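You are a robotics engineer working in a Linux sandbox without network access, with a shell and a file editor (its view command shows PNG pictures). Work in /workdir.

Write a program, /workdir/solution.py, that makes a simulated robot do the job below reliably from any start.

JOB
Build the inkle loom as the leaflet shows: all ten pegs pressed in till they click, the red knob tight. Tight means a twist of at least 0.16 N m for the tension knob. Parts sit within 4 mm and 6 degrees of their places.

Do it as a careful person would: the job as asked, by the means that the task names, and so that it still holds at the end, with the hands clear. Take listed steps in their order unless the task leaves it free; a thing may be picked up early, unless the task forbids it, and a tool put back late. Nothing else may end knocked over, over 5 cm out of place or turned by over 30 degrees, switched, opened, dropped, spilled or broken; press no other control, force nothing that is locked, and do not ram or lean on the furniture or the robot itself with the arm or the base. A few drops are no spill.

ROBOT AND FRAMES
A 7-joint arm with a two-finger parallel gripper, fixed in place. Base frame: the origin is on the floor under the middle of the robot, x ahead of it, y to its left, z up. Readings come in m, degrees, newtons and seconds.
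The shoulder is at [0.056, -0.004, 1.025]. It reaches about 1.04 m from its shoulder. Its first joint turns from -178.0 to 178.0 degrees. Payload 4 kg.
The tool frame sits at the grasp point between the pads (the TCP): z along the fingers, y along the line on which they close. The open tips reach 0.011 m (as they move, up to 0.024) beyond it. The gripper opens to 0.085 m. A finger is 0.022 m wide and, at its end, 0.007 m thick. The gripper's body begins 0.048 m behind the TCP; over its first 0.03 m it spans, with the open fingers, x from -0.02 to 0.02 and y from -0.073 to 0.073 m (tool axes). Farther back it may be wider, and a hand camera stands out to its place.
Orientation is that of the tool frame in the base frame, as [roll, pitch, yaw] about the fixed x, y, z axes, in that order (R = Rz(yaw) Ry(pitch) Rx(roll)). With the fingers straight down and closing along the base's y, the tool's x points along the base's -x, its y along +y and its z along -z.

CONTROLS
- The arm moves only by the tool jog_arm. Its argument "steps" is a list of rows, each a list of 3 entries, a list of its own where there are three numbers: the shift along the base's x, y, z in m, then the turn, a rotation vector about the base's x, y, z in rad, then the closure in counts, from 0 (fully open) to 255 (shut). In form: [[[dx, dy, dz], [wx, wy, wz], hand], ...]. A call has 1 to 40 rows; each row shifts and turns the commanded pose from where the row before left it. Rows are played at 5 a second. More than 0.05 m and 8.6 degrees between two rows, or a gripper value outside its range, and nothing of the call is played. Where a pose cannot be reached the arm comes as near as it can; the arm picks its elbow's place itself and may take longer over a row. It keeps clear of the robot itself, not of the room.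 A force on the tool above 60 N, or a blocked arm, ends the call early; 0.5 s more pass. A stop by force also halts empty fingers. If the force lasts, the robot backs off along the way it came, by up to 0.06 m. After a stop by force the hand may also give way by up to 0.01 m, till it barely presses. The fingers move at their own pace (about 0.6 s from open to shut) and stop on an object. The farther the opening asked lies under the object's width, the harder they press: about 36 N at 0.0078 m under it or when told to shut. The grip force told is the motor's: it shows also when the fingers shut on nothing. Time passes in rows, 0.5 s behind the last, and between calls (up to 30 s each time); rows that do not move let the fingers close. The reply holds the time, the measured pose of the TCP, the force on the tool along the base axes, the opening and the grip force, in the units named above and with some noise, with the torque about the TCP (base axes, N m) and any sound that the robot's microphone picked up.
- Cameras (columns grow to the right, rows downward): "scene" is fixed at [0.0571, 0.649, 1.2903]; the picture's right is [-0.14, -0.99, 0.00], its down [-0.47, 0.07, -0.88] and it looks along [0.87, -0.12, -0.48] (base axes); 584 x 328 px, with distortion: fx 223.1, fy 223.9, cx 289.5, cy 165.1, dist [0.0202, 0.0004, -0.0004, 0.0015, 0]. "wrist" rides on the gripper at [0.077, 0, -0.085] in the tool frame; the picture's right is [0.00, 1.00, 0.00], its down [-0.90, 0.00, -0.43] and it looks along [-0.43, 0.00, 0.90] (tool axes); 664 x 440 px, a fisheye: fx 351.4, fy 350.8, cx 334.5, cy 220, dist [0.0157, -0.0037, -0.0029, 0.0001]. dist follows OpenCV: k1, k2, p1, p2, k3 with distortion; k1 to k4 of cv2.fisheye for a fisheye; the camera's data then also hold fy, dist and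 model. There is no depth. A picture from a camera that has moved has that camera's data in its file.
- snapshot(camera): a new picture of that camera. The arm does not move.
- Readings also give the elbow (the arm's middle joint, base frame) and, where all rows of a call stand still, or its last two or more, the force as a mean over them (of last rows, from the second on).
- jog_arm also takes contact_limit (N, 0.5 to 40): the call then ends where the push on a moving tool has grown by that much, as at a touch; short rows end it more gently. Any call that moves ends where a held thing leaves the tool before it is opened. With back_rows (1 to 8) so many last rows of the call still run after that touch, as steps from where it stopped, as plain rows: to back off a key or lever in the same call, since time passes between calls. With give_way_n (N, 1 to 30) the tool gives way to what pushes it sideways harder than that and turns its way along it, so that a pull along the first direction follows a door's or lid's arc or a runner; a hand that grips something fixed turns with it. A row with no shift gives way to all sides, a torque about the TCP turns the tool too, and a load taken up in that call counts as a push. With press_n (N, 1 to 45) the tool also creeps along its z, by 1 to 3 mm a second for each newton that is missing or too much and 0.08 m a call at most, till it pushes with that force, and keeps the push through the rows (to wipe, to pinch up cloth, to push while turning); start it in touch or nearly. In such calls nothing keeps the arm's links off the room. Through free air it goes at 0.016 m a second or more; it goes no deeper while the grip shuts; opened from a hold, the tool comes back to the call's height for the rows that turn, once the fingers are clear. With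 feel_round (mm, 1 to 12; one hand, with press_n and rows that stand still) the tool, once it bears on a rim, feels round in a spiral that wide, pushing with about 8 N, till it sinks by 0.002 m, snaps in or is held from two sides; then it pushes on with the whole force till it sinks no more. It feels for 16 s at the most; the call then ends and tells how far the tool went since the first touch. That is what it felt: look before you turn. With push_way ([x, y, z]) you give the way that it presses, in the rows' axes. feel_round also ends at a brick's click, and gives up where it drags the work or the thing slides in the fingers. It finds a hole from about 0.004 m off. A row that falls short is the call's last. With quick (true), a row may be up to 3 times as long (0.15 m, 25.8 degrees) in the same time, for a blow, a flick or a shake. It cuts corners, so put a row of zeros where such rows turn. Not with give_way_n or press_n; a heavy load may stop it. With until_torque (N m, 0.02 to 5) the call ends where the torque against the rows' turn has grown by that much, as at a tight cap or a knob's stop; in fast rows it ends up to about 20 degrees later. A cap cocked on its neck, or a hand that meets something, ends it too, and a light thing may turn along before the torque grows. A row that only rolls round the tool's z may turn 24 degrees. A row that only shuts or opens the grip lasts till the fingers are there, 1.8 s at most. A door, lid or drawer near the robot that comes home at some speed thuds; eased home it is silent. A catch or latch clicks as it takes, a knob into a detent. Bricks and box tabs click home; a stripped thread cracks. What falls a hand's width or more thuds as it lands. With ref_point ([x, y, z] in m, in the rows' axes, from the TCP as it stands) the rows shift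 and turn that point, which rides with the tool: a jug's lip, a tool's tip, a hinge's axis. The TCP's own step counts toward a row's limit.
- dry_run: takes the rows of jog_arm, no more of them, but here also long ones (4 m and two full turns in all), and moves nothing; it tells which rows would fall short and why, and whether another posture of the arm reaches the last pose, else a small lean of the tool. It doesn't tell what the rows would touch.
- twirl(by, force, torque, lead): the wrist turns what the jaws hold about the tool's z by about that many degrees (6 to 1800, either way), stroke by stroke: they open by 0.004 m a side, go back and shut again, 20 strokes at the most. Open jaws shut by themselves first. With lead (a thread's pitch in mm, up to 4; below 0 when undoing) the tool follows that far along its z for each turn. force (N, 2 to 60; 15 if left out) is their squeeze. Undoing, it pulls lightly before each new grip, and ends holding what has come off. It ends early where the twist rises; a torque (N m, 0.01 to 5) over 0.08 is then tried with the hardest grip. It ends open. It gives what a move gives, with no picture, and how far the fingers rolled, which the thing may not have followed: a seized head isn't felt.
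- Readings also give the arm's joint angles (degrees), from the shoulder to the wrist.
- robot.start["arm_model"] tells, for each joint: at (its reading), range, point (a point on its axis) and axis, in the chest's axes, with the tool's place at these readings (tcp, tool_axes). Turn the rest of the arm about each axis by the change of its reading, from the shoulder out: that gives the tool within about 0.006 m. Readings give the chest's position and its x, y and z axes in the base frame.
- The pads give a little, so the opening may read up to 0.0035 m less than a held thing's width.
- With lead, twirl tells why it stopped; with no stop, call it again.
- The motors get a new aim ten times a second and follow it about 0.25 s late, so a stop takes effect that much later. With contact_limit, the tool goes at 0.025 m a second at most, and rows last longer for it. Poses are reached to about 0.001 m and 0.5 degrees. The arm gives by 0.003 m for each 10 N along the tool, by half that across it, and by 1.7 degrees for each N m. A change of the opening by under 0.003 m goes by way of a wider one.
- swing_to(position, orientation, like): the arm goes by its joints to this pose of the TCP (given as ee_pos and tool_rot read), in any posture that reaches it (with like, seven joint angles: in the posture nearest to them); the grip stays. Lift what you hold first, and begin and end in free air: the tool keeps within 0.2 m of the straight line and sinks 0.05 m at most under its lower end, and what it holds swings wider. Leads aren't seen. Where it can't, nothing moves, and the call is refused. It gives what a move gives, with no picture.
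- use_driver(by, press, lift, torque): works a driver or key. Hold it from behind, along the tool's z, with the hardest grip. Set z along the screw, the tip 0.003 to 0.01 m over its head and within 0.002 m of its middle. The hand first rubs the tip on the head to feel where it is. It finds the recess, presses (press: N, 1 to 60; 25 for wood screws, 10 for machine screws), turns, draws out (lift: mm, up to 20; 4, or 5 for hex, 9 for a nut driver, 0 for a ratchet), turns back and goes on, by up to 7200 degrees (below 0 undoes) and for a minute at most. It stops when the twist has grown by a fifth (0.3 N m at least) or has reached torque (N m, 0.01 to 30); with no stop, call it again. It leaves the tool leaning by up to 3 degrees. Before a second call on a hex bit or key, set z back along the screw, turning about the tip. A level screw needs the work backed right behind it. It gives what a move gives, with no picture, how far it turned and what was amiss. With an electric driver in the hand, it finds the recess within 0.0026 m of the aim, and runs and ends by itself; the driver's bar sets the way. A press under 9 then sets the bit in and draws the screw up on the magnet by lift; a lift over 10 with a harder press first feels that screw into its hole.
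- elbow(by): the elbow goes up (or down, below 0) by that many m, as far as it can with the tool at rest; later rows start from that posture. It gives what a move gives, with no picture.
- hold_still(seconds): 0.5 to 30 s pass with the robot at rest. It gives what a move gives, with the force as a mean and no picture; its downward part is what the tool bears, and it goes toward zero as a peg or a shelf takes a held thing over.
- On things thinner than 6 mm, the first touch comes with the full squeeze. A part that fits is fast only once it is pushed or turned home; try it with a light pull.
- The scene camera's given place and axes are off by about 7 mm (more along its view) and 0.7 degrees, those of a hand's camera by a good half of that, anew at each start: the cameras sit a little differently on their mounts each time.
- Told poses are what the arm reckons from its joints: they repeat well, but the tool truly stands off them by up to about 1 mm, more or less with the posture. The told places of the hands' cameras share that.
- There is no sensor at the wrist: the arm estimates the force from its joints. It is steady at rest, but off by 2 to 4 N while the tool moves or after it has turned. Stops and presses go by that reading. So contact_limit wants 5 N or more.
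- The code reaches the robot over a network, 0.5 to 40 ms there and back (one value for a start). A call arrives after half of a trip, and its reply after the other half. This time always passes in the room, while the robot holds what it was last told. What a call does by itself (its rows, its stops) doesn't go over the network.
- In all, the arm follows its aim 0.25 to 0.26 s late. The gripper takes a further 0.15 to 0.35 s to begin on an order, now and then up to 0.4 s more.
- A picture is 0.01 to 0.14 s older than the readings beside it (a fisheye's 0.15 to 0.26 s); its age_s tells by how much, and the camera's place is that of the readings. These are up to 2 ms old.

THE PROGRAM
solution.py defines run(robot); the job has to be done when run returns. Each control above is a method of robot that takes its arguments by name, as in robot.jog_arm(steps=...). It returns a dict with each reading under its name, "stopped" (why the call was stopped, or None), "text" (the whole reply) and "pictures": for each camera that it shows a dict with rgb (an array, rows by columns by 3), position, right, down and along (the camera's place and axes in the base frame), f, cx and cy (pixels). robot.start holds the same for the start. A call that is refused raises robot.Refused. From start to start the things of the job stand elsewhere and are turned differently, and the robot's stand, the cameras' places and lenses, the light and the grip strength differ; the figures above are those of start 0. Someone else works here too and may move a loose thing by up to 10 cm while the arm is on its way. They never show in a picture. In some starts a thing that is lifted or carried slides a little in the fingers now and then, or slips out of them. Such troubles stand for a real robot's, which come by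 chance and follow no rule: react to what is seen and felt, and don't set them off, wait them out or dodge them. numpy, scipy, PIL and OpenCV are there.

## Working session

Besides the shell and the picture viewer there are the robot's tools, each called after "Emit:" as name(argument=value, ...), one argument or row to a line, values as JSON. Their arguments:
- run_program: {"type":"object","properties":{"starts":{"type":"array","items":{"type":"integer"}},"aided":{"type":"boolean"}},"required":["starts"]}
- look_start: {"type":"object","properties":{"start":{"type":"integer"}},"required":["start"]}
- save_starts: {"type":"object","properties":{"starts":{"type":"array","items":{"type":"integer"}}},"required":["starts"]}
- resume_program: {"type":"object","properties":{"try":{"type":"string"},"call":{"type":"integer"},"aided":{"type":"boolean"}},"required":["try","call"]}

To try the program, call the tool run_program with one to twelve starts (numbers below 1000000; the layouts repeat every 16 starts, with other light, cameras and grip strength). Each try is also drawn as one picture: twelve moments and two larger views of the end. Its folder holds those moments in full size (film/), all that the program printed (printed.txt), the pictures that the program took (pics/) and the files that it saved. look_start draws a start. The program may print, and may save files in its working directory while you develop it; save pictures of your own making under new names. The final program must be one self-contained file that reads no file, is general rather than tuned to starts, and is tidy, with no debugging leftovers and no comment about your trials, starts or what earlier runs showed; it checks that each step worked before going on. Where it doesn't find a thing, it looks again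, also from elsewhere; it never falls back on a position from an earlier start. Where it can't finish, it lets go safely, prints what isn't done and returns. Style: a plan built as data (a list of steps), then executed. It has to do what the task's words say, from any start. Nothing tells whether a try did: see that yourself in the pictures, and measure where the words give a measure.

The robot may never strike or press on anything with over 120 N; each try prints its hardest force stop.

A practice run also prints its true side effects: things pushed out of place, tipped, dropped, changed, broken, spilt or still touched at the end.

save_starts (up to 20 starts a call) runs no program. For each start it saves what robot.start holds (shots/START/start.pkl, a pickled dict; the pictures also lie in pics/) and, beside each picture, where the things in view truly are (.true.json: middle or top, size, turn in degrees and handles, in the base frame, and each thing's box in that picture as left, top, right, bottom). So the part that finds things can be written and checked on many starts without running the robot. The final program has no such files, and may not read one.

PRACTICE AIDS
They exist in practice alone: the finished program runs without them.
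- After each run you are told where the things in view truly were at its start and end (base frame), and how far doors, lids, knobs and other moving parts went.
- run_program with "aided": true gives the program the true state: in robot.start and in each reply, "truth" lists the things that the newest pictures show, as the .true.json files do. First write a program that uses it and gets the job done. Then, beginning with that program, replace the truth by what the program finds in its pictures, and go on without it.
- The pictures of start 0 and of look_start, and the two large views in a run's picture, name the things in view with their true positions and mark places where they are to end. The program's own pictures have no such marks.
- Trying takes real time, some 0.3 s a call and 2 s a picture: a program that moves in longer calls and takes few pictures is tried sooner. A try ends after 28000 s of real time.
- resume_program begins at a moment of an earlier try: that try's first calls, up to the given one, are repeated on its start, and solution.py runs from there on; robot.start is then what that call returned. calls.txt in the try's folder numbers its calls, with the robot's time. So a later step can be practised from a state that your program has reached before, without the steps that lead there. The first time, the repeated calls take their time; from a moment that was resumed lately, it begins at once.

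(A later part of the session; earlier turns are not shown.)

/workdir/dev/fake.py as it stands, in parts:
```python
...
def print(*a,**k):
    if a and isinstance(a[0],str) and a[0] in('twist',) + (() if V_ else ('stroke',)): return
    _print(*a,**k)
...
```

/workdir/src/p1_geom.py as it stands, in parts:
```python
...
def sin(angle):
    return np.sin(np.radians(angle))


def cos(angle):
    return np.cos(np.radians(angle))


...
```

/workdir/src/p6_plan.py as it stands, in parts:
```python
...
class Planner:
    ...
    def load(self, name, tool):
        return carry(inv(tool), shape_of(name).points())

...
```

```bash
cd /workdir; cat src/p7_job.py; cat dev/build.py; cat dev/harness.py 2>/dev/null; ls dev
```

```text
# ---------------------------------------------------------------- the work

SEATS = {"block": pose((*STUD[:2], 0.011)), "washer": pose((*STUD[:2], 0.023)), "knob": pose((*STUD[:2], 0.032)),
         **{name: pose((x, MORTISE_Y, -MORTISE_DEPTH), X * 90) for name, x in MORTISE_X.items()}}
THREAD_PITCH = 0.00125
SEATING_TURN = 2270
STAND_OFF = 0.034
POST_LEAN = 2
WIGGLE = 0.0009
TWIST = 15


class Builder:
    def __init__(self, robot):
        self.arm, self.room = Arm(robot), Room()
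        self.pilot = Pilot(self.arm, self.room)
        self.scout, self.planner = Scout(self.pilot), Planner(self.pilot)
        self.held = self.hold = None
        self.wound = self.setbacks = 0

    def pick(self, name, hold, path):
        arm, room = self.arm, self.room
        arm.opening = hold.opening
        self.pilot.travel(backed(room.loose[name] @ hold.tool, HOVER), path)
        self.scout.confirm(name)
        grasp = room.loose[name] @ hold.tool
        arm.go(backed(grasp, 0.022))
        arm.feel(grasp)
        short = carry(inv(grasp), arm.pose[:3, 3])
        if norm(short) < 0.003:
            arm.grip(0)
        if abs(arm.width - hold.width) > 0.003:
            self.release(hold)
            self.scout.views = []
            raise Trouble(f"the fingers did not get round the {kind_of(name)}")
        del room.loose[name]
        self.held, self.hold = name, replace(hold, tool=hold.tool @ pose(short * (1, 0, 1)))
        self.pilot.load = self.planner.load(name, self.hold.tool)
        arm.go(shifted(grasp, Z * 0.06))

    def in_hand(self):
        return shape_of(self.held), self.arm.pose @ inv(self.hold.tool)

    def take_aim(self):
        """Sees how the held part sits in the fingers and where the base is, both in one picture."""
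        picture = self.arm.picture()
        self.scout.check_hold(self.held, self.hold, picture)
        self.scout.check_base(picture, self.in_hand())

    def release(self, hold):
        """Opens the fingers and draws them away."""
        self.arm.grip(hold.opening)
        self.held, self.pilot.load = None, NO_LOAD
        self.arm.go(backed(self.arm.aim, HOVER))

    def bring(self, goal):
        """Carries the held part to where it comes to a goal from."""
        tool = self.hold.tool
        self.pilot.travel(shifted(goal.pose, goal.lead) @ tool, self.planner.work_path(goal, tool))

    def lay_down(self, goal):
        name = self.held
        self.bring(goal)
        with suppress(Trouble):
            self.scout.check_hold(name, self.hold, self.arm.picture())
            self.arm.go(shifted(goal.pose, Z * 0.012) @ self.hold.tool)
        self.arm.feel(goal.pose @ self.hold.tool)
        self.room.loose[name] = self.in_hand()[1]
        self.release(self.hold)

    def drag(self, name):
        """Hooks the shut fingers behind a part that lies too far off, and pulls it nearer."""
        arm, T = self.arm, self.room.loose[name]
        points, hand = carry(T, shape_of(name).points()), hand_points(0)
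        nearest = points[norm(points - arm.kinematics.shoulder, axis=-1).argmin()]
        out = arm.outward(nearest)
        end = points[np.abs((points - nearest) @ np.cross(Z, out)) < 0.04]
        behind = end[(end @ out).argmax()]
        tip = np.r_[(behind + out * 0.015)[:2], self.room.mat[2, 3] + 0.003]
        for tilt in (20, 30, 40, 50, 58):
            hook = backed(frame(tip + Z * 0.011 * sin(tilt), out * sin(tilt) - Z * cos(tilt), out), fingertip(0))
            path = through(shifted(hook, Z * 0.06), hook, shifted(hook, -out * 0.12), shifted(hook, Z * 0.06 - out * 0.11))
            if min(map(arm.kinematics.ease, path)) > 8 and self.room.gap(path, hand, name) > 0.001:
                arm.opening = 0
                self.pilot.travel(shifted(hook, Z * 0.06), path)
                arm.feel(hook)
                arm.feel(shifted(arm.pose, Z * 0.001 - out * 0.12), 15)
                arm.go(shifted(arm.pose, Z * 0.06 + out * 0.01))
                return
        self.scout.survey()
        raise Trouble(f"the {kind_of(name)} lies where it cannot be taken")

    def fetch(self, name, goals):
        """Takes a part so that it suits one of the goals; lays it down afresh or pulls it nearer first if need be."""
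        kind, planner = kind_of(name), self.planner
        holds, fitting = holds_of(kind), fitting_holds(kind)
        for _ in range(6):
            self.scout.locate(name)
            T = self.room.loose[name]
            fit_to_use = kind == "peg" or kind in POST_LENGTH or tilt_of(T) < 12
            choice = fit_to_use and planner.choose(name, T, fitting, goals)
            if choice:
                self.pick(name, choice[0], choice[2])
                return choice[1]
            if kind in POST_LENGTH and tilt_of(T) > 135:
                self.stand_backwards(name)
            elif not self.lay_out_afresh(name, holds, [min(fitting, key=cost_of), min(holds, key=cost_of)]):
                self.drag(name)
        raise Trouble(f"the {kind} cannot be taken the right way round")

    def lay_out_afresh(self, name, holds, next_holds, over=np.eye(4)):
        """Moves a part to where it can be taken with one of the next holds; tells whether there was a way."""
        for hold in next_holds:
            goals = [replace(goal, pose=goal.pose @ over) for goal in self.planner.free_places(name, hold)]
            choice = self.planner.choose(name, self.room.loose[name], holds, goals)
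            if choice:
                self.pick(name, choice[0], choice[2])
                self.lay_down(choice[1])
                return True
        return False

    def stand_backwards(self, name):
        """Stands a post that lies on its face in its mortise, back to front; from there it can be turned round."""
        over, fitting = pose(turn=Y * 180), fitting_holds(name)
        goal = Goal(self.room.base @ SEATS[name] @ over, Z * 0.045)
        choice = self.planner.choose(name, self.room.loose[name], overturned(fitting), [goal])
        if choice:
            self.pick(name, choice[0], choice[2])
            self.lower(goal, MORTISE_DEPTH)
            self.room.loose[name] = self.in_hand()[1]
            self.release(self.hold)
        elif not self.lay_out_afresh(name, overturned(holds_of(name)), [min(fitting, key=cost_of)], over):
            self.drag(name)

    def lower(self, goal, entry):
        """Lines the held part up by sight and lowers it on to a goal; for the last entry metres it is guided."""
        arm, room = self.arm, self.room
        seat = inv(room.base) @ goal.pose
        for _ in range(3):
            self.bring(replace(goal, pose=room.base @ seat))
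            self.take_aim()
            tool = room.base @ seat @ self.hold.tool
            arm.go(shifted(tool, Z * (entry + 0.006)))
            arm.feel(shifted(tool, Z * -0.002))
            if arm.pose[2, 3] > tool[2, 3] + 0.0025:
                arm.play(still=5, press_n=12, feel_round=3, push_way=[0, 0, -1])
            if arm.pose[2, 3] < tool[2, 3] + 0.0025:
                return
            arm.go(shifted(tool, goal.lead))
        raise Trouble(f"the {self.held} will not go down into its place")

    # ---- the steps of the plan

    def find_kit(self):
        self.scout.find_base()
        self.scout.survey()

    def set_block(self):
        self.lower(self.fetch("block", [Goal(self.room.base @ SEATS["block"], Z * 0.050)]), STUD[2])
        self.release(self.hold)
        self.scout.check_seat("block", SEATS["block"])

    def set_washer(self):
        """The fingertips meet the block before the washer does; it slides the last bit down the stud by itself."""
        above = shifted(self.room.base @ SEATS["washer"], Z * 0.009)
        goal = self.fetch("washer", [Goal(above @ pose(turn=Z * spin), Z * 0.020) for spin in range(0, 360, 30)])
        tips = carry(self.hold.tool, hand_points(self.hold.width))[:, 2].min()
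        drop = 0.010 + tips
        self.lower(Goal(shifted(goal.pose, Z * -drop), goal.lead), drop + 0.001)
        self.release(self.hold)
        self.scout.check_seat("washer", SEATS["washer"])

    def set_post(self, name):
        self.lower(self.fetch(name, [Goal(self.room.base @ SEATS[name], Z * 0.045)]), MORTISE_DEPTH)
        self.release(self.hold)
        self.scout.check_seat(name, SEATS[name])

    def start_knob(self):
        """Sets the knob on the stud and gives it a quarter turn, so that the thread takes."""
        self.wound = 0
        starts = [self.room.base @ self.knob_seat() @ pose(turn=Z * spin) for spin in range(0, 360, 30)]
        self.lower(self.fetch("knob", [Goal(T, Z * 0.020, [T @ pose(turn=Z * -88)]) for T in starts]), 0)
        self.wind(88)
        self.arm.grip(self.hold.opening)
        self.wind(-44)
        self.release(self.hold)
        self.scout.check_seat("knob", self.knob_seat())

    def knob_seat(self):
        """Where the knob is on the base, to judge by how far it has been wound on."""
        return shifted(SEATS["knob"], Z * THREAD_PITCH * max(0, SEATING_TURN - self.wound) / 360)

    def wind(self, angle):
        """Turns the hand clockwise about the stud, down its thread if it grips; tells whether nothing stopped it."""
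        arm, stud = self.arm, carry(self.room.base, STUD)
        gripping, quick, start = arm.opening == 0, abs(angle) > 60, arm.aim
        lead = THREAD_PITCH / 360 * (gripping and self.wound < SEATING_TURN)
        path = [shifted(turned(start, stud, Z * -a), Z * -a * lead)
                for a in np.linspace(0, angle, int(abs(angle) / (16.1 if quick else 8.1)) + 2)[1:]]
        free = arm.play(path, quick=quick, **({"until_torque": 0.8} if gripping else {}))
        if gripping:
            self.wound += (20 - turn_between(start, arm.pose)[2]) % 360 - 20
        return free

    def tighten_knob(self):
        """Winds the knob down in long strokes, then in short ones till it no longer follows the hand.

        The fully squeezed pads slip on it, or take the whole base along, only at a twist well over the one asked.
        """
        arm, room, lobe = self.arm, self.room, 360 / KNOB_LOBES
        hold, sweep = self.planner.turning_hold(room.base @ self.knob_seat())
        arm.opening = hold.opening
        grasp = room.base @ self.knob_seat() @ hold.tool
        self.pilot.travel(backed(grasp, HOVER), between(backed(grasp, HOVER), grasp))
        self.scout.check_seat("knob", self.knob_seat())
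        grasp = room.base @ self.knob_seat() @ hold.tool
        arm.go(backed(grasp, 0.022))
        arm.feel(grasp)
        stalls, spin, most = 0, None, max(self.wound, SEATING_TURN) + 540
        while self.wound < most:
            half = lobe / 4 if stalls else np.clip((SEATING_TURN - 30 - self.wound) / 2, lobe / 4, sweep)
            self.wind(turn_between(room.base @ hold.tool, arm.aim)[2] - half)
            before, picture = room.base, arm.picture()
            self.scout.check_base(picture)
            knob = fit(SHAPES["knob"], room.base @ self.knob_seat(), [picture], (0.002, 0.002, 0.0005, 0.1, 0.1, 0.1)).pose
            spin, spin_before = knob_spin(picture, knob) + self.wound, spin
            if spin_before is not None:
                slip = abs((spin - spin_before + lobe / 2) % lobe - lobe / 2)
                stalls = stalls + 2 if turn_between(before, room.base)[2] < -4 else (stalls + 1) * (slip > lobe / 4)
                print("stroke", round(self.wound), "slip", round(slip, 1), "stalls", stalls, arm.torque.round(2))
            if stalls >= 2:
                break
            arm.go(room.base @ self.knob_seat() @ pose(turn=Z * half) @ hold.tool)
            arm.grip(0)
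            if abs(arm.width - hold.width) > 0.003:
                break
            self.wind(lobe / 2 if stalls else 2 * half)
            arm.grip(hold.opening)
        self.release(hold)
        if stalls < 2:
            raise Trouble("the knob does not come tight")
        self.scout.check_seat("knob", SEATS["knob"])
        self.scout.check_seat("block", SEATS["block"])

    def press_peg(self, post, number):
        """The post is loose in its mortise and leans back as it is pushed, so the peg is pointed down to match."""
        arm, room, height = self.arm, self.room, peg_holes(post)[number - 1]
        hole = SEATS[post] @ pose((0, height, POST_FACE), X * -90)
        place = room.base @ hole @ pose(turn=X * -POST_LEAN)
        goals = [Goal(T, room.base[:3, 1] * -0.045 + Z * 0.07, [T @ pose(turn=Y * way) for way in (15, -15)], abs(roll))
                 for roll in (0, 10, -10, 20, -20) for T in [place @ pose(turn=Y * roll)]]
        pegs = sorted((name for name in room.loose if kind_of(name) == "peg"),
                      key=lambda name: norm(room.loose[name][:3, 3] - place[:3, 3])) or ["peg 0"]
        goal = self.fetch(pegs[self.setbacks // 2 % len(pegs)], goals)
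        seat = inv(room.base) @ goal.pose
        for rise in (0.0005, 0.0018, -0.0008):
            self.bring(replace(goal, pose=room.base @ seat))
            self.take_aim()
            arm.go(room.base @ shifted(seat, Y * -STAND_OFF) @ self.hold.tool)
            aside = self.scout.find_hole(hole, self.in_hand())
            if self.twist_in(shifted(seat, (aside, 0, rise)), height * sin(POST_LEAN)):
                self.release(self.hold)
                room.fitted[f"peg {number} of the {post}"] = hole
                return
        raise Trouble("the peg will not click in")

    def twist_in(self, seat, give):
        """Works the peg in till it clicks; the post may give way by so much before that.

        A straight push would tip the base over. So the peg is twisted and wiggled while it creeps in, and towards
        the end the hand also bears down on it, which holds the base on the mat.
        """
        arm, base = self.arm, self.room.base

        def tool_at(depth, phase):
            wiggle = np.interp(depth, (-0.009, -0.006), (2 * WIGGLE, WIGGLE))
            peg = shifted(seat, (wiggle * cos(phase), give + depth, wiggle * sin(phase) - 0.6 * max(0, depth + 0.002)))
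            return base @ peg @ pose(turn=Y * TWIST * (abs((phase + 270) % 360 - 180) / 90 - 1)) @ self.hold.tool

        outside = -1.5 * give - TENON - 0.002
        depths = np.r_[np.arange(outside, -0.0135, 0.002), -0.012, -0.0107, -0.0093, -0.0075, -0.005,
                       np.linspace(-0.003, 0.0055, 22), np.linspace(0.003, outside, 10)]
        arm.go(tool_at(outside, 0))
        arm.heard = ""
        for start, end in zip(depths, depths[1:]):
            arm.run(list(map(tool_at, np.linspace(start, end, 9)[1:], range(45, 361, 45))))
            arm.trim()
            print("twist", round(end * 1000, 1), (arm.force @ base[:3, :3]).round(1), arm.heard)
            if "snap" in arm.heard:
                return True
        arm.go(tool_at(-STAND_OFF - give, 0))
        return False

    def stand_clear(self):
        self.pilot.look(self.room.base[:3, 3], 0.42)

    def recover(self):
        """After trouble: sees where the base is now, and lays down what the hand holds or looks for what it lost."""
        arm, room, name = self.arm, self.room, self.held
        self.setbacks += 1
        lost = name and abs(arm.width - self.hold.width) > 0.006
        if lost:
            self.release(self.hold)
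        if self.scout.surveys:
            picture = self.pilot.look(room.base[:3, 3], 0.38)
            self.scout.check_base(picture, *[self.in_hand()] if self.held else [])
        if lost and name in SEATS:
            with suppress(Trouble):
                self.scout.check_seat(name, SEATS[name])
        if lost:
            self.scout.survey()
        if self.held:
            here, goals = self.in_hand()[1], self.planner.free_places(name, self.hold)
            if not goals:
                raise Trouble(f"there is no room to lay the {kind_of(name)} down")
            self.lay_down(min(goals, key=lambda goal: goal.cost + norm(turn_between(here, goal.pose)) / 5))


@dataclass
class Step:
    """One step of the plan; if it fits a part, it is done once that part sits in its place."""
    words: str
    action: object
    arguments: tuple = ()
    part: str = None


PLAN = [
    Step("find the base and the parts", Builder.find_kit),
    Step("set the tension block over the stud", Builder.set_block, part="block"),
    Step("put the washer on the stud", Builder.set_washer, part="washer"),
    Step("start the knob on the stud", Builder.start_knob, part="knob"),
    Step("turn the knob tight", Builder.tighten_knob),
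    *(Step(f"stand the {post} in its mortise", Builder.set_post, (post,), post)
      for post in ("short post", "medium post", "tall post")),
    *(Step(f"press peg {number} into the {post}", Builder.press_peg, (post, number))
      for post in ("short post", "tall post", "medium post") for number in range(1, len(peg_holes(post)) + 1)),
    Step("take the hand clear", Builder.stand_clear),
]
TRIES = 5


def attempt(builder, step, refusal):
    """Does a step, trying again after trouble; tells whether it is done."""
    builder.setbacks = 0
    for again in range(TRIES):
        try:
            if again:
                builder.recover()
            if step.part not in builder.room.fitted:
                step.action(builder, *step.arguments)
            return True
        except (Trouble, refusal) as trouble:
            print(f"{step.words}: {trouble}")
    with suppress(Trouble, refusal):
        builder.recover()
    return False


def run(robot):
    builder = Builder(robot)
    left = list(itertools.dropwhile(lambda step: attempt(builder, step, robot.Refused), PLAN))
    print("Not done: " + "; ".join(step.words for step in left) if left else "The loom is built.")
"""build.py final | build.py dev [resume=state.pkl] [steps='lambda P,i: P[i:]'] [extra=file]"""
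import sys,glob
src=''.join(open(f).read() for f in sorted(glob.glob('/workdir/src/p*.py')))
o=dict(a.split('=',1) for a in sys.argv[2:])
if sys.argv[1]=='dev':
    src+=open('/workdir/dev/harness.py').read()
    src+='RESUME = %r\nSTEPS = lambda P, i: %s\n'%(o.get('resume') and '/workdir/runs/'+o['resume'],o.get('steps','P[i:]'))
    if 'extra' in o: src+=open(o['extra']).read()
compile(src,'solution.py','exec'); open('/workdir/solution.py','w').write(src); print(len(src.split('\n')),'lines')


# ======================= development harness (not part of the final program)
import sys, pickle, time, traceback, inspect
sys.stdout = open('log.txt', 'w', buffering=1)
np.set_printoptions(precision=1, suppress=True, linewidth=220)
_U = np.array([1, -1, 0]) / 2 ** .5; _V = np.array([1, 1, 0]) / 2 ** .5
uvz = lambda x: np.array([x @ _U, x @ _V, x[2]])
D = dict(calls=0, pics=0, truth=[], trace=[], t=0, seen={})
_TN = {'block': 'tension block', 'washer': 'brass washer', 'knob': 'tension knob', 'peg': 'warp peg', 'base': 'loom base'}
_MID = {'block': (0, -0.030, 0), 'peg': (0, -0.0295, 0), 'base': (0, 0, 0), 'mat': (0, 0, 0), 'hole': (0, 0, 0)}
class Logged:
    def __init__(s, robot): s.r = robot; s.start = robot.start; s.Refused = robot.Refused
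    def __getattr__(s, name):
        def call(**kw):
            t0 = D['t']
            try: r = getattr(s.r, name)(**kw)
            except s.Refused as e:
                D['calls'] += 1; print('    REFUSED', name, e); raise
            D['calls'] += 1; D['t'] = r.get('time', t0); D['now'] = r.get('truth', [])
            if name == 'snapshot':
                D['pics'] += 1; D['truth'] = r.get('truth', [])
            else:
                opts = {k: v for k, v in kw.items() if k not in ('steps', 'position', 'orientation')}
                who = [f.function for f in inspect.stack(0)[1:7] if f.function not in ('play', 'run', 'go', 'call', '<lambda>')][:2]
                if who[0] != 'picture' or r['stopped']:
                    print('    c%d t%.1f %s %s n%d' % (D['calls'], D['t'], name if name != 'jog_arm' else '', '<'.join(who), len(kw.get('steps', []))), opts or '', uvz(np.array(r['ee_pos'])) * 1000, 'F', uvz(np.array(r.get('mean force', r['force']))), 'w%.1f' % (r['grip_width'] * 1000), 'q', np.round(r['joint angles']).astype(int), r.get('heard', ''), (r['stopped'] or '')[:90], 'SHORT ' + r['text'].split('out of reach')[1][:200] if 'out of reach' in r['text'] else '')
            return r
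        return call
_picture = Arm.picture
def picture(self):
    before = self.aim; p = _picture(self); print('    pic', D['pics'], 'off', uvz(self.pose[:3, 3] - before[:3, 3]) * 1000, '%.2f' % norm(turn_between(before, self.pose))); p.id = D['pics']; p.truth = D['truth']
    D['trace'].append(('pic', p.id, p.tool, p.width, p.truth)); return p
Arm.picture = picture
def _err(kind, T, truth):
    c = carry(T, _MID[kind] if kind in _MID else middle_of(kind))
    ts = [t for t in truth if t['name'] == _TN.get(kind, kind)]
    if not ts: return ''
    t = min(ts, key=lambda t: norm(c - t['centre']))
    return 'err %s yaw %.1f/%.0f tilt %.1f/%.0f' % (uvz(c - t['centre']) * 1000, np.degrees(np.arctan2(T[1, 0], T[0, 0])), t['yaw'], tilt_of(T), t['tilt'])
_KIND = {id(v): k for k, v in SHAPES.items()}
_fit = fit
def fit(shape, start, pictures, slack, reaches=(8, 4, 2, 1), others=(), about=np.eye(4), calibrate=False):
    before = pictures[0].camera.correction.copy()
    f = _fit(shape, start, pictures, slack, reaches, others, about, calibrate)
    who = sys._getframe(1).f_code.co_name; kind = _KIND[id(shape)]
    D['trace'].append(('fit', who, kind, start, [p.id for p in pictures], slack, reaches, [(_KIND[id(s)], T) for s, T in others], about, calibrate, before, f.pose, f.support))
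    if who not in ('<genexpr>', '<listcomp>', 'best_fit'):
        m = inv(start) @ f.pose
        print('  fit#%d' % (len(D['trace']) - 1), who, kind, [p.id for p in pictures], 'sup %.2f n%d' % (f.support, f.count), 'moved', uvz(carry(f.pose, about[:3, 3]) - carry(start, about[:3, 3])) * 1000, turn_between(np.eye(4), m), _err(kind, f.pose, pictures[-1].truth) if kind != 'base' else 'at %s yaw %.2f' % (uvz(f.pose[:3, 3]) * 1000, np.degrees(np.arctan2(f.pose[1, 0], f.pose[0, 0]))))
    if calibrate: print('  correction', pictures[0].camera.correction[:3, 3] * 1000, turn_between(np.eye(4), pictures[0].camera.correction) * 10)
    return f
_recognise = Scout.recognise
def recognise(self, name, pictures, around, span, count=1, anyhow=False):
    t0 = time.process_time(); found = _recognise(self, name, pictures, around, span, count, anyhow); kind = kind_of(name); others = self.room.things(name)
    D['trace'].append(('recognise', kind, [p.id for p in pictures], around, span, [(_KIND[id(s)], T) for s, T in others], count, self.room.mat, pictures[0].camera.correction, found))
    print('  recognise#%d' % (len(D['trace']) - 1), kind, [p.id for p in pictures], len(found), 'of', count, 'cpu %.1f' % (time.process_time() - t0))
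    for T in found:
        sup = [e[-1] for e in D['trace'] if e[0] == 'fit' and e[-2] is T]
        print('      ', carry(inv(self.room.base) @ T, middle_of(kind)) * 1000, 'sup %.2f' % sup[0] if sup else '', _err(kind, T, [t for p in pictures for t in p.truth]))
    return found
Scout.recognise = recognise
_pick = Builder.pick
def pick(self, name, hold, path):
    print('  pick', name, 'tilt', round(180 - tilt_of(hold.tool)), 'w', hold.width, 'cost', round(hold.cost)); _pick(self, name, hold, path)
Builder.pick = pick
_trim = Arm.trim
def trim(self):
    _trim(self)
    if sys._getframe(1).f_code.co_name != 'twist_in' or not D['now']: return
    b = D['builder']; c = carry(b.in_hand()[1], (0, -0.0295, 0)); pegs = [t for t in D['now'] if t['name'] == 'warp peg']; posts = [t for t in D['now'] if t['name'].endswith('post')]
    if not pegs or not posts: return
    me = min(pegs, key=lambda t: norm(c - t['centre'])); post = min(posts, key=lambda t: abs((c - t['centre']) @ _U))
    L = carry(inv(b.room.base), [t['centre'] for t in pegs if t is not me] + [np.zeros(3)]) * 1000; m = carry(inv(b.room.base), me['centre']) * 1000
    P = L[(np.abs(L[:, 0] - m[0]) < 20) & (L[:, 2] > 10)]; P = P[np.argsort(-P[:, 2])]; p = carry(inv(b.room.base), post['centre']) * 1000; lean = 90 - post['tilt']
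    if len(P) > 1: slope, hole = np.polyfit(np.round((m[2] - P[:, 2]) / 40), P, 1); lean = np.degrees(-slope[1] / 40)
    else: hole = p + (0, -37 + (m[2] - p[2]) * sin(lean), m[2] - p[2])
    print('    rel left', hole - m, 'lean %.1f' % lean, 'tilt', me['tilt'], 'post', p, 'bel', carry(inv(b.room.base), c) * 1000 - m)
Arm.trim = trim
def _save(b):
    for k, (s, T) in b.room.fixtures.items(): pass
    return dict(base=b.room.base, mat=b.room.mat, loose=dict(b.room.loose), fitted=dict(b.room.fitted), fixtures={k: (s.boxes, T) for k, (s, T) in b.room.fixtures.items()}, correction=b.arm.camera.correction, green=b.arm.camera.green, surveys=b.scout.surveys, opening=b.arm.opening, held=b.held, aim=b.arm.aim, wound=b.wound, hold=b.hold and vars(b.hold))
def _load(b, s):
    b.room.base, b.room.mat, b.room.loose, b.room.fitted = s['base'], s['mat'], s['loose'], s['fitted']
    for k, (boxes, T) in s['fixtures'].items():
        sh = Shape(1); sh.boxes = boxes; b.room.fixtures[k] = sh, T
    b.arm.camera.correction, b.arm.camera.green, b.scout.surveys, b.arm.opening, b.held = s['correction'], s['green'], s['surveys'], s['opening'], s['held']
    b.wound = s.get('wound', 0)
    b.hold = s['hold'] and Hold(**s['hold'])
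    if b.held: b.pilot.load = b.planner.load(b.held, b.hold.tool)
_attempt = attempt
def attempt(builder, step, refusal):
    D['builder'] = builder; D['step'] = FULL_PLAN.index(step) if step in FULL_PLAN else -1
    pickle.dump(dict(_save(builder), step=FULL_PLAN.index(step) if step in FULL_PLAN else -1, start=D['start']), open('state_%d.pkl' % D['calls'], 'wb'))
    print('STEP', FULL_PLAN.index(step) if step in FULL_PLAN else -1, step.words, 'call', D['calls'], 't', D['t'], 'cpu %.0f' % time.process_time())
    return _attempt(builder, step, refusal)
_tinit = Trouble.__init__
def _trouble(self, *a):
    _tinit(self, *a); print('TROUBLE', 'c%d' % D['calls'], 'p%d' % D['pics'], *a)
Trouble.__init__ = _trouble
FULL_PLAN = list(PLAN)
def mark(b, step=-1):
    pickle.dump(dict(_save(b), step=step, start=D['start']), open('state_%d.pkl' % D['calls'], 'wb')); print('MARK call', D['calls'])
_run = run
def run(robot):
    global PLAN
    r = Logged(robot); D['start'] = robot.start
    if RESUME:
        st = pickle.load(open(RESUME, 'rb')); D['start'] = st['start']; D['calls'] = int(RESUME.split('_')[-1][:-4])
        r.start = st['start']; _init = Builder.__init__
        def init(self, rb):
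            _init(self, rb); _load(self, st); self.arm.aim = st.get('aim', self.arm.aim); self.arm.play(still=1); self.arm.aim = st.get('aim', self.arm.pose)
        Builder.__init__ = init
    PLAN = STEPS(FULL_PLAN, st['step'] if RESUME else 0)
    try: _run(r)
    except Exception: traceback.print_exc(file=sys.stdout)
    finally:
        print('END t', D['t'], 'calls', D['calls'], 'pics', D['pics'], 'cpu %.0f' % time.process_time())
        pickle.dump(D['trace'], open('trace.pkl', 'wb'))
        if 'builder' in D: mark(D['builder'], D['step'] + 1)
        L = open('log.txt').read().split('\n')
        sys.stdout = sys.__stdout__
        print('\n'.join(l[:170] for l in L if l.startswith(('TROUBLE', 'END', 'Not done', 'The loom', 'Traceback')) or 'Error' in l or 'REFUSED' in l))
build.py
data.py
ed.py
explore_head.py
fake.py
geo.py
harness.py
kin_test.py
mech_head.py
mech_post.py
mont.py
pinv_test.py
replay.py
survey.py
vis.py
```

```bash
cd /workdir; ls runs/035_start86 | head -50; awk '/^STEP 1 /,/^STEP 4 /' runs/035_start86/log.txt | cut -c1-220
```

```text
calls.txt
film
film.png
log.txt
pics
printed.txt
solution.py
state_0.pkl
state_108.pkl
state_36.pkl
state_412.pkl
state_58.pkl
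state_83.pkl
trace.pkl
STEP 1 set the tension block over the stud call 36 t 46.2 cpu 22
    c37 t63.6  try_route<travel n8  [397.5 459.3 857.6] F [ 4.8 -0.4 -5.9] w85.1 q [  -8   40  -36  107 -103  -45  107]   
    pic 13 off [ 0.3 -0.3 -0.2] 0.32
    c40 t66.1  try_route<travel n5  [440.4 419.2 857.7] F [ 7.6 -0.7 -5.7] w85.1 q [ -50   51  -61  107 -123  -27  141]   
    pic 14 off [-0.   0.4 -0.4] 0.13
  recognise#408 block [13, 14] 1 of 1 cpu 0.9
       [  91.  -182.5  -21.7]  err [ 1.3 -0.5 -0.2] yaw -50.2/-50 tilt 0.0/0
  pick block tilt 12 w 0.034 cost 12
    c43 t70.0  try_route<travel n7  [421.5 493.3 848.5] F [ 5.6 -1.1 -4.9] w56.0 q [  -8   50  -36   78 -136  -61   90]   
    pic 15 off [-0.1  0.3 -0.5] 0.26
  fit#412 confirm block [13, 14, 15] sup 0.88 n920 moved [-0.1 -0.1 -0.1] [-1.6 -0.9 -0.1] err [ 1.3 -0.5 -0.2] yaw -50.3/-50 tilt 1.8/0
  fit#413 confirm block [15] sup 0.97 n292 moved [-0.3 -0.3 -0. ] [ 0.   0.  -0.3] err [ 1.  -0.8 -0.3] yaw -50.6/-50 tilt 0.0/0
    c46 t71.7  pick<pick n2  [431.  493.3 802. ] F [ 4.9 -0.9 -3.9] w56.3 q [  -8   54  -34   79 -132  -56   88]   
    c47 t73.5  feel<pick n6 {'contact_limit': 9} [435.2 492.4 780. ] F [0.9 0.9 0.7] w56.0 q [  -8   56  -32   80 -132  -54   88]   
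    c48 t75.1  grip<pick n1  [435.4 492.4 780.4] F [1.  1.1 0.9] w33.9 q [  -8   56  -32   80 -132  -54   88]   
    c49 t76.0  pick<pick n2  [435.2 492.1 839.9] F [ 1.1 -0.5 -2.4] w33.9 q [  -9   51  -36   77 -135  -60   92]   
    c50 t78.0  try_route<travel n7  [388.  666.2 863.5] F [ 0.6 -0.4 -0.8] w33.9 q [  11   66  -37   36 -134  -81  101]   
    pic 16 off [-0.1  0.1  0.1] 0.17
  fit#415 check_hold block [16] sup 0.78 n265 moved [-1.3 -0.3 -1.9] [ 0.  -2.2 -0.3] err [-0.  -0.8 -2.2] yaw -45.4/-45 tilt 2.1/1
  fit#416 refit base [16] sup 1.00 n245 moved [ 0.1 -0.3  0.2] [-0.  0. -0.] at [350.9 645.  783.7] yaw -45.22
    c53 t79.5  lower<set_block n1  [390.2 665.4 853.9] F [ 1.   0.1 -1.3] w33.9 q [  11   68  -38   34 -135  -82  103]   
    c54 t82.2  feel<lower n11 {'contact_limit': 9} [390.  665.5 815.4] F [-0.7 -1.3  3.8] w33.9 q [  11   70  -36   37 -136  -78  101]   
    c55 t83.3  grip<release n1  [390.3 665.7 813.4] F [ 0.2 -1.1  1.9] w56.0 q [  11   70  -36   36 -136  -78  102]   
    c56 t84.4  release<set_block n2  [377.3 665.2 881.8] F [ 0.2 -0.4  0.4] w56.0 q [  12   66  -38   33 -137  -85  103]   
    pic 17 off [-0.4  0.2  0.2] 0.15
  fit#418 refit base [17] sup 0.92 n362 moved [-0.1 -0.  -0. ] [-0.  0. -0.] at [350.7 645.  783.5] yaw -45.25
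  fit#419 check_seat block [17] sup 0.97 n264 moved [ 0.4  0.4 -1. ] [-0.5 -0.4 -0.5] err [ 0.2 -0.5 -2.3] yaw -45.7/-45 tilt 0.6/0
STEP 2 put the washer on the stud call 58 t 85.1 cpu 24
    c59 t87.5  try_route<travel n8  [317.7 486.  856.2] F [0.8 2.1 0.8] w84.8 q [   2   37  -34  112 -102  -43  102]   
    pic 18 off [-0.1  0.2  0.6] 0.07
    c62 t89.8  try_route<travel n5  [366.1 452.4 856.7] F [ 1.5  0.4 -0.1] w84.8 q [ -44   49  -61  112 -120  -24  137]   
    pic 19 off [0.1 0.1 0.7] 0.15
  recognise#428 washer [18, 19] 1 of 1 cpu 0.3
       [  10.7 -149.5  -24.5]  err [ 0.9 -0.2 -1. ] yaw 0.0/-45 tilt 0.0/0
  pick washer tilt 8 w 0.028 cost 16
    c65 t94.4  try_route<change_posture n6  [ 349.5  430.7 1079.5] F [ 0.5 -0.2  1. ] w45.9 q [ -60   39  -92   95 -144  -57  152]   
    c66 t105.5 swing_to swing<change_posture n0 {'like': [8.560000297019462, 12.097216726684293, 1.798832335205474e-15, 87.15294939898047, -1.654812950390013, 72.91348029462317, 11.817680813323204]} [ 297.5  402.3 1079.4
    c67 t107.4  try_route<travel n7  [356.  484.1 848.3] F [ 0.7 -0.8 -0.6] w45.9 q [ 8 38  0 92 -2 43 13]   
    pic 20 off [-0.3 -0.3 -0.1] 0.18
  fit#432 confirm washer [18, 19, 20] sup 0.88 n221 moved [ 0.  -0.3  0.5] [ 0.  -0.1  0. ] err [ 0.9 -0.5 -0.5] yaw -0.0/-45 tilt 0.1/0
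  fit#433 confirm washer [20] sup 1.00 n74 moved [ 0.1 -0.7  0. ] [-0. -0.  0.] err [ 1.  -1.2 -0.5] yaw -0.0/-45 tilt 0.0/0
    c70 t109.3  pick<pick n2  [358.2 488.8 801.9] F [ 0.4 -0.4 -0.4] w45.9 q [ 8 43  0 93 -2 37 13]   
    c71 t111.0  feel<pick n6 {'contact_limit': 9} [360.  491.7 780.7] F [ 0.4 -0.2 -0.1] w45.9 q [ 8 45  0 93 -2 34 13]   
    c72 t112.8  grip<pick n1  [360.1 491.7 781. ] F [ 0.5 -0.3  0.1] w26.0 q [ 8 45  0 93 -2 34 13]   
    c73 t113.7  pick<pick n2  [359.6 492.4 841.2] F [ 0.4 -0.5 -0.7] w26.0 q [ 8 40  0 90 -2 42 13]   
    c74 t115.3  try_route<travel n5  [395.6 662.1 850.2] F [ 0.3 -0.4 -0.2] w26.0 q [13 61 -3 42  0 69 20]   
    pic 21 off [-0.3  0.7  0.8] 0.28
  fit#435 check_hold washer [21] sup 0.63 n57 moved [-0.  -0.2 -0.2] [ 0.1 -0.2  0. ] err [-0.1 -0.2 -1. ] yaw 14.5/-32 tilt 0.2/3
  fit#436 refit base [21] sup 1.00 n624 moved [ 0.2 -0.3  0.4] [-0.1  0.   0. ] at [350.9 644.6 783.9] yaw -45.21
    c77 t116.8  lower<set_washer n1  [396.8 661.7 844.8] F [ 0.1 -1.4  1.1] w26.0 q [13 61 -4 43  0 68 20]   
    c78 t118.3  feel<lower n4 {'contact_limit': 9} [396.5 662.1 838.4] F [-0.6  0.1  0.5] w26.0 q [13 62 -4 44  0 68 20]  stopped in row 4: the force on the tool changed by as much as was asked; the commanded pos 
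    c79 t122.9  lower<set_washer n5 {'press_n': 12, 'feel_round': 3, 'push_way': [0, 0, -1]} [394.4 662.9 831.4] F [-0.4 -0.7  7. ] w26.0 q [13 62 -3 43  0 68 20]  stopped in row 5: it sank and bears again, or is held fr
    c80 t124.1  grip<release n1  [394.4 662.9 831.3] F [ 0.6  1.2 -0.7] w45.9 q [13 62 -3 43  0 68 20]   
    c81 t125.0  release<set_washer n2  [393.2 654.4 900.6] F [ 1.3  1.1 -0.9] w45.9 q [13 58 -4 40  0 75 20]   
    pic 22 off [ 0.3  0.5 -0.3] 0.00
  fit#438 refit base [22] sup 1.00 n633 moved [ 0. -0.  0.] [-0.  0. -0.] at [350.9 644.6 783.5] yaw -45.22
  fit#439 check_seat washer [22] sup 1.00 n44 moved [-0.8  1.   0.5] [-0.4  0.1 -0. ] err [ 1.7 -0.7 -1. ] yaw -45.2/-33 tilt 0.4/0
STEP 3 start the knob on the stud call 83 t 125.7 cpu 26
    c84 t127.4  try_route<travel n5  [466.8 547.4 854.8] F [-0.6  3.2 -0.4] w85.1 q [ 26  46  21  86  11  28 -17]   
    pic 23 off [-0.3  0.2  0.3] 0.20
    c87 t129.8  try_route<travel n5  [511.3 507.1 854. ] F [ 1.1  1.3 -0.7] w85.1 q [-22  47 -23  84  -8  28  14]   
    pic 24 off [ 0.1  0.  -0.1] 0.25
  recognise#512 knob [23, 24] 1 of 1 cpu 1.9
       [160.8 -94.  -24.8] sup 0.89 err [ 1.5 -0.9 -0.3] yaw 0.1/106 tilt 5.6/0
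  pick knob tilt 10 w 0.031 cost 20
    c90 t134.8  try_route<travel n4  [503.6 536.6 846.1] F [0.1 1.8 0.1] w51.2 q [-3 54 -9 60  6 57 10]   
    pic 25 off [ 0.1 -0.2  0.3] 0.29
  fit#516 confirm knob [23, 24, 25] sup 0.86 n324 moved [-0.3  0.2 -0.2] [-0.2  0.2 -0. ] err [ 0.9 -0.5 -0.5] yaw 0.1/106 tilt 0.3/0
  fit#517 confirm knob [25] sup 0.81 n108 moved [-0.   0.1 -0. ] [0. 0. 0.] err [ 0.9 -0.4 -0.5] yaw 0.1/106 tilt 0.0/0
    c93 t136.5  pick<pick n2  [506.9 544.2 798.5] F [0.1 1.1 1. ] w51.2 q [-3 58 -9 60  6 53 10]   
    c94 t138.3  feel<pick n6 {'contact_limit': 9} [508.5 547.2 776.9] F [ 0.1  0.7 -0.4] w51.2 q [-2 60 -8 60  6 51 10]   
    c95 t140.1  grip<pick n1  [508.9 547.7 777.8] F [ 0.5  0.1 -1.1] w32.5 q [-3 60 -9 60  6 50 10]   
    c96 t141.0  pick<pick n2  [508.8 547.9 837.8] F [-1.3 -0.  -1.4] w32.5 q [-3 56 -9 58  6 57 10]   
    c97 t143.5  try_route<travel n6  [396.6 659.8 861.2] F [-0.5  0.9 -1.5] w32.5 q [ 10  58 -11  47   8  65  12]   
    pic 26 off [-0.5  0.2  0.4] 0.30
  fit#519 check_hold knob [26] sup 0.83 n85 moved [-0.2 -1.1 -0.3] [ 0.1 -0.4 -0. ] err [ 1.  -0.3 -0.5] yaw 14.7/120 tilt 0.7/3
  fit#520 refit base [26] sup 1.00 n618 moved [-0.2  0.1  0.3] [-0.1  0.   0. ] at [350.8 644.7 783.8] yaw -45.20
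    c100 t145.9  lower<start_knob n1  [395.8 662.1 848.8] F [-0.6 -0.4 -0.5] w32.5 q [ 10  60 -11  46   8  65  12]   
    c101 t147.1  feel<lower n3 {'contact_limit': 9} [394.2 662.5 843.1] F [-1.   2.3 -4.1] w31.9 q [ 10  60 -11  47   8  65  12]  stopped in row 3: the force on the tool changed by as much as was asked; the commanded pos
    c102 t149.1  wind<start_knob n6 {'quick': True, 'until_torque': 0.8} [393.9 665.7 843.5] F [-4.4 -3.8 -0.2] w31.9 q [ 29  71  47  29 -35  85 -67]   
    c103 t151.1  grip<start_knob n1  [393.9 665.6 843.6] F [-1.5 -1.2  1.1] w50.7 q [ 29  70  47  30 -35  84 -66]   
    c104 t152.8  wind<start_knob n6 {'quick': False} [395.3 664.6 844.5] F [0.5 0.9 0.2] w50.7 q [ 29  63  38  45 -31  70 -18]   
    c105 t153.6  grip<release n1  [395.4 664.4 844.1] F [ 0.4  0.  -0.6] w50.7 q [ 29  63  38  45 -31  70 -18]   
    c106 t154.5  release<start_knob n2  [385.3 658.1 912.8] F [ 1.1 -0.1 -0.9] w50.7 q [ 30  59  40  42 -30  78 -19]   
    pic 27 off [ 1.6 -0.1  1.6] 0.49
  fit#522 refit base [27] sup 1.00 n334 moved [0.7 0.3 0.4] [-0.   0.   0.1] at [351.4 645.  783.9] yaw -45.11
  fit#523 check_seat knob [27] sup 0.93 n105 moved [-0.8 -0.   0.6] [ 0.  -0.2  0. ] err [ 0.7 -1.2 -0.9] yaw -45.1/34 tilt 0.2/0
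STEP 4 turn the knob tight call 108 t 155.2 cpu 29
```

```bash
cd /workdir; cat > tmp/blk.py <<'EOF'
import pickle,sys,numpy as np
np.set_printoptions(precision=1,suppress=True)
for run in sys.argv[1:]:
    tr=pickle.load(open(f'runs/{run}/trace.pkl','rb'))
    print(run); base=None; last=None
    for e in tr:
        if e[0]!='pic': continue
        t={x['name']:x for x in e[4]}
        if 'loom base' in t: base=t['loom base']
        if 'tension block' in t and base is not None:
            a=np.radians(base['yaw']); R=np.array([[np.cos(a),np.sin(a),0],[-np.sin(a),np.cos(a),0],[0,0,1]])
            d=R@(np.array(t['tension block']['centre'])-base['centre'])*1000
            s=(np.round(d,0).tolist(),t['tension block']['yaw'],base['yaw'])
            if s!=last and abs(d[1])<30: print('  pic',e[1],d,t['tension block']['yaw'],t['tension block']['tilt'],'base',base['yaw'],np.array(base['centre'])*1000, 'loom base' in t)
            last=s
EOF
python3 tmp/blk.py 035_start86 035_start81 035_start85 035_start84| cut -c1-150 | head -90; awk '/^STEP 4 /,/^STEP 5 /' runs/035_start86/log.txt | cut -c1-200 | head -60
```

```text
035_start86
  pic 16 [46.  -9.2 61. ] -45.0 1 base -45.0 [703. 209. 784.] False
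  pic 17 [47.4 -9.2 12. ] -45.0 0 base -45.0 [703. 209. 784.] False
  pic 27 [ 50.9 -11.3  12. ] -45.0 0 base -45.0 [705. 209. 784.] True
  pic 31 [ 51.6 -10.6  12. ] -45.0 0 base -45.0 [705. 209. 784.] False
  pic 37 [50.9 -9.9 12. ] -45.0 0 base -45.0 [705. 209. 784.] True
  pic 38 [ 50.2 -10.6  12. ] -45.0 0 base -45.0 [706. 209. 784.] True
  pic 40 [50.9 -9.9 12. ] -45.0 0 base -45.0 [706. 209. 784.] True
  pic 45 [ 51.6 -10.6  12. ] -45.0 0 base -45.0 [706. 210. 784.] True
  pic 74 [ 50.2 -10.6  12. ] -45.0 0 base -45.0 [707. 210. 784.] True
  pic 75 [50.9 -9.9 12. ] -45.0 0 base -45.0 [707. 210. 784.] True
035_start81
035_start85
035_start84
STEP 4 turn the knob tight call 108 t 155.2 cpu 29
    c109 t156.9  try_route<travel n4  [383.5 637.5 910. ] F [1.4 1.1 0.2] w50.7 q [ 31  46  31  71 -29  50  19]   
    pic 28 off [ 1.1 -0.4  0.8] 0.57
  fit#525 refit base [28] sup 1.00 n388 moved [0.2 0.3 0.2] [0.  0.  0.1] at [351.6 645.3 783.7] yaw -45.00
  fit#526 check_seat knob [28] sup 0.94 n90 moved [-0.9 -0.1  0.4] [-0.  -0.1  0. ] err [ 0.7 -0.9 -1.3] yaw -45.0/34 tilt 0.1/0
    c112 t158.6  tighten_knob<attempt n2  [391.8 652.2 863.7] F [0.2 0.4 1.7] w50.7 q [ 29  51  28  69 -31  46  20]   
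    c113 t160.3  feel<tighten_knob n6 {'contact_limit': 9} [395.2 658.1 843.3] F [-0.   0.8  0. ] w50.7 q [ 29  53  29  68 -33  45  21]   
    c114 t162.2  wind<tighten_knob n5 {'quick': np.True_} [403.8 660.4 842.7] F [-2.1  0.4  1.6] w50.7 q [  1  72 -28  27   7  82  85]   
    pic 29 off [ 1.1 -0.1  0.7] 0.22
  fit#528 refit base [29] sup 1.00 n321 moved [-0.3  0.8  0.3] [0. 0. 0.] at [351.3 646.1 783.8] yaw -44.97
  fit#529 tighten_knob knob [29] sup 0.91 n108 moved [-0.7  0.1  0. ] [-0. -0. -0.] err [ 0.6  0.1 -1.6] yaw -45.0/34 tilt 0.0/0
    c117 t163.7  tighten_knob<attempt n1  [403.8 661.6 843.2] F [-2.1  0.6  1. ] w50.7 q [  1  72 -28  27   7  82  85]   
    c118 t165.5  grip<tighten_knob n1  [402.3 660.1 843.5] F [-3.1 -2.1  1.9] w31.9 q [  1  72 -28  26   7  83  85]   
    c119 t169.1  wind<tighten_knob n10 {'quick': np.True_, 'until_torque': 0.8} [388.4 668.3 843.3] F [-4.1 -3.3  0.8] w31.9 q [ 33  72  46  28 -24  84 -79]   
    c120 t170.7  grip<tighten_knob n1  [388.4 668.3 843.4] F [ 0.5 -0.4 -0.8] w50.7 q [ 33  72  46  28 -24  84 -79]   
    c121 t174.1  wind<tighten_knob n10 {'quick': np.True_} [404.  660.9 842.2] F [-0.9 -0.1  2. ] w50.7 q [ -2  74 -47  26  25  84  80]   
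    pic 30 off [ 0.9 -0.4 -0.3] 0.27
  fit#531 refit base [30] sup 0.99 n313 moved [0.3 0.3 0.4] [0. 0. 0.] at [351.7 646.4 783.9] yaw -44.97
  fit#532 tighten_knob knob [30] sup 0.90 n108 moved [-0.8  0.1  0. ] [-0. -0. -0.] err [ 0.9  0.5 -1.1] yaw -45.0/-126 tilt 0.0/0
stroke 248 slip 0.1 stalls 0 [-0.1 -0.3 -0.1]
    c124 t175.7  tighten_knob<attempt n1  [403.5 662.1 842.9] F [-0.6 -0.3  0.5] w50.7 q [ -1  74 -47  26  25  84  80]   
    c125 t176.8  grip<tighten_knob n1  [401.8 661.  842.9] F [-2.  -3.5  1.9] w31.1 q [ -2  74 -47  26  25  84  80]   
    c126 t180.3  wind<tighten_knob n10 {'quick': np.True_, 'until_torque': 0.8} [389.2 667.9 843.1] F [-2.2 -2.8 -0.1] w31.1 q [ 34  72  50  29 -28  84 -78]   
    c127 t181.8  grip<tighten_knob n1  [389.2 667.9 843.1] F [ 0.8  0.3 -2. ] w51.2 q [ 34  72  50  29 -28  84 -78]   
    c128 t185.4  wind<tighten_knob n10 {'quick': np.True_} [403.7 661.8 841.3] F [ 0.4 -0.1 -0.4] w51.2 q [ -2  74 -47  26  25  84  80]   
    pic 31 off [ 0.8 -0.2 -0.2] 0.23
  fit#534 refit base [31] sup 0.99 n316 moved [ 0.1 -0.1  0.2] [0. 0. 0.] at [351.7 646.3 783.7] yaw -44.95
  fit#535 tighten_knob knob [31] sup 0.92 n108 moved [-0.8  0.1 -0. ] [-0. -0.  0.] err [ 0.9  0.3 -1.8] yaw -45.0/72 tilt 0.0/0
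stroke 408 slip 1.7 stalls 0 [-0.1  0.1 -0. ]
    c131 t186.9  tighten_knob<attempt n1  [403.1 661.6 841.6] F [-0.1  0.3 -1.6] w51.2 q [ -2  74 -47  27  25  83  80]   
    c132 t188.5  grip<tighten_knob n1  [402.1 660.9 842. ] F [-1.  -0.9  0.1] w31.6 q [ -2  74 -46  26  25  84  80]   
    c133 t192.0  wind<tighten_knob n10 {'quick': np.True_, 'until_torque': 0.8} [389.3 668.1 841.7] F [-3.7 -4.8  1.3] w31.6 q [ 34  72  47  28 -24  84 -79]   
    c134 t193.6  grip<tighten_knob n1  [389.3 668.  841.6] F [-0.7 -1.4 -1.1] w51.5 q [ 34  72  47  28 -24  84 -79]   
    c135 t197.1  wind<tighten_knob n10 {'quick': np.True_} [403.2 662.  840.9] F [-0.6 -0.1  0.1] w51.5 q [ -2  74 -46  26  24  83  80]   
    pic 32 off [-0.1  0.4 -0.5] 0.23
  fit#537 refit base [32] sup 0.99 n319 moved [0.2 0.2 0.3] [0. 0. 0.] at [351.9 646.5 783.8] yaw -44.95
  fit#538 tighten_knob knob [32] sup 0.90 n109 moved [-0.8 -0.   0. ] [-0. -0. -0.] err [ 1.1  0.4 -1.3] yaw -44.9/-87 tilt 0.0/0
stroke 568 slip 0.9 stalls 0 [-0.  -0.1 -0.2]
    c138 t198.6  tighten_knob<attempt n1  [403.1 662.3 840.8] F [-0.8 -0.6  0.3] w51.5 q [ -2  74 -46  26  24  83  80]   
    c139 t200.2  grip<tighten_knob n1  [402.6 660.5 839.9] F [-2.3 -2.9  0.6] w31.9 q [ -2  74 -46  26  24  84  80]   
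    c140 t203.7  wind<tighten_knob n10 {'quick': np.True_, 'until_torque': 0.8} [389.  668.1 840. ] F [-4.  -1.8 -0.1] w31.9 q [ 34  72  46  29 -24  83 -79]   
    c141 t205.2  grip<tighten_knob n1  [389.  668.1 840. ] F [-0.3  0.2 -1.2] w50.7 q [ 34  72  46  29 -24  83 -79]   
    c142 t208.8  wind<tighten_knob n10 {'quick': np.True_} [403.6 662.  839.9] F [ 0.3  0.1 -0.9] w50.7 q [ -2  74 -47  26  25  83  80]   
    pic 33 off [-0.1  0.2 -1.1] 0.18
  fit#540 refit base [33] sup 0.99 n314 moved [-0.   0.1  0.2] [0. 0. 0.] at [351.8 646.6 783.7] yaw -44.91
  fit#541 tighten_knob knob [33] sup 0.89 n109 moved [-0.8  0.   0. ] [-0. -0. -0.] err [ 1.   0.6 -0.9] yaw -44.9/113 tilt 0.0/0
stroke 727 slip 0.1 stalls 0 [0.1 0.2 0.1]
    c145 t210.3  tighten_knob<attempt n1  [403.3 662.3 839.7] F [ 0.   0.6 -1.4] w50.7 q [ -2  74 -47  26  25  83  80]   
    c146 t212.0  grip<tighten_knob n1  [402.  660.9 840. ] F [-1.2 -1.7 -0.5] w31.1 q [ -2  74 -47  26  25  84  80]   
    c147 t215.4  wind<tighten_knob n10 {'quick': np.True_, 'until_torque': 0.8} [389.3 668.4 839.9] F [-2.8 -3.5  2.2] w31.1 q [ 34  72  46  29 -24  83 -79]   
    c148 t216.6  grip<tighten_knob n1  [391.3 668.5 838.8] F [-1.2 -1.6  0.3] w51.2 q [ 33  72  46  29 -24  83 -79]   
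    c149 t220.0  wind<tighten_knob n10 {'quick': np.True_} [403.8 661.8 839.4] F [-0.8 -0.6  1.4] w51.2 q [ -2  75 -46  25  24  84  81]   
    pic 34 off [ 0.  -0.2 -1. ] 0.22
  fit#543 refit base [34] sup 0.99 n313 moved [0.  0.  0.4] [0. 0. 0.] at [351.9 646.7 783.9] yaw -44.91
  fit#544 tighten_knob knob [34] sup 0.91 n108 moved [-0.8  0.2 -0. ] [ 0. -0. -0.] err [ 1.1  0.8 -1.4] yaw -44.9/-48 tilt 0.0/0
stroke 887 slip 1.7 stalls 0 [-0.2 -0.1 -0. ]
    c152 t221.5  tighten_knob<attempt n1  [403.4 662.1 839.2] F [-0.5 -0.4  1. ] w51.2 q [ -2  75 -46  25  24  84  80]   
    c153 t222.7  grip<tighten_knob n1  [402.3 661.  839.5] F [-1.4 -2.5  1.3] w31.6 q [ -2  74 -46  26  24  84  80]   
    c154 t226.1  wind<tighten_knob n10 {'quick': np.True_, 'until_torque': 0.8} [389.1 668.5 839.4] F [-2.6 -2.1  0.9] w31.6 q [ 34  72  46  29 -24  83 -79]   
    c155 t227.9  grip<tighten_knob n1  [389.1 668.5 839.4] F [ 0.4  0.4 -1.1] w51.5 q [ 34  72  46  29 -24  83 -79]   
```

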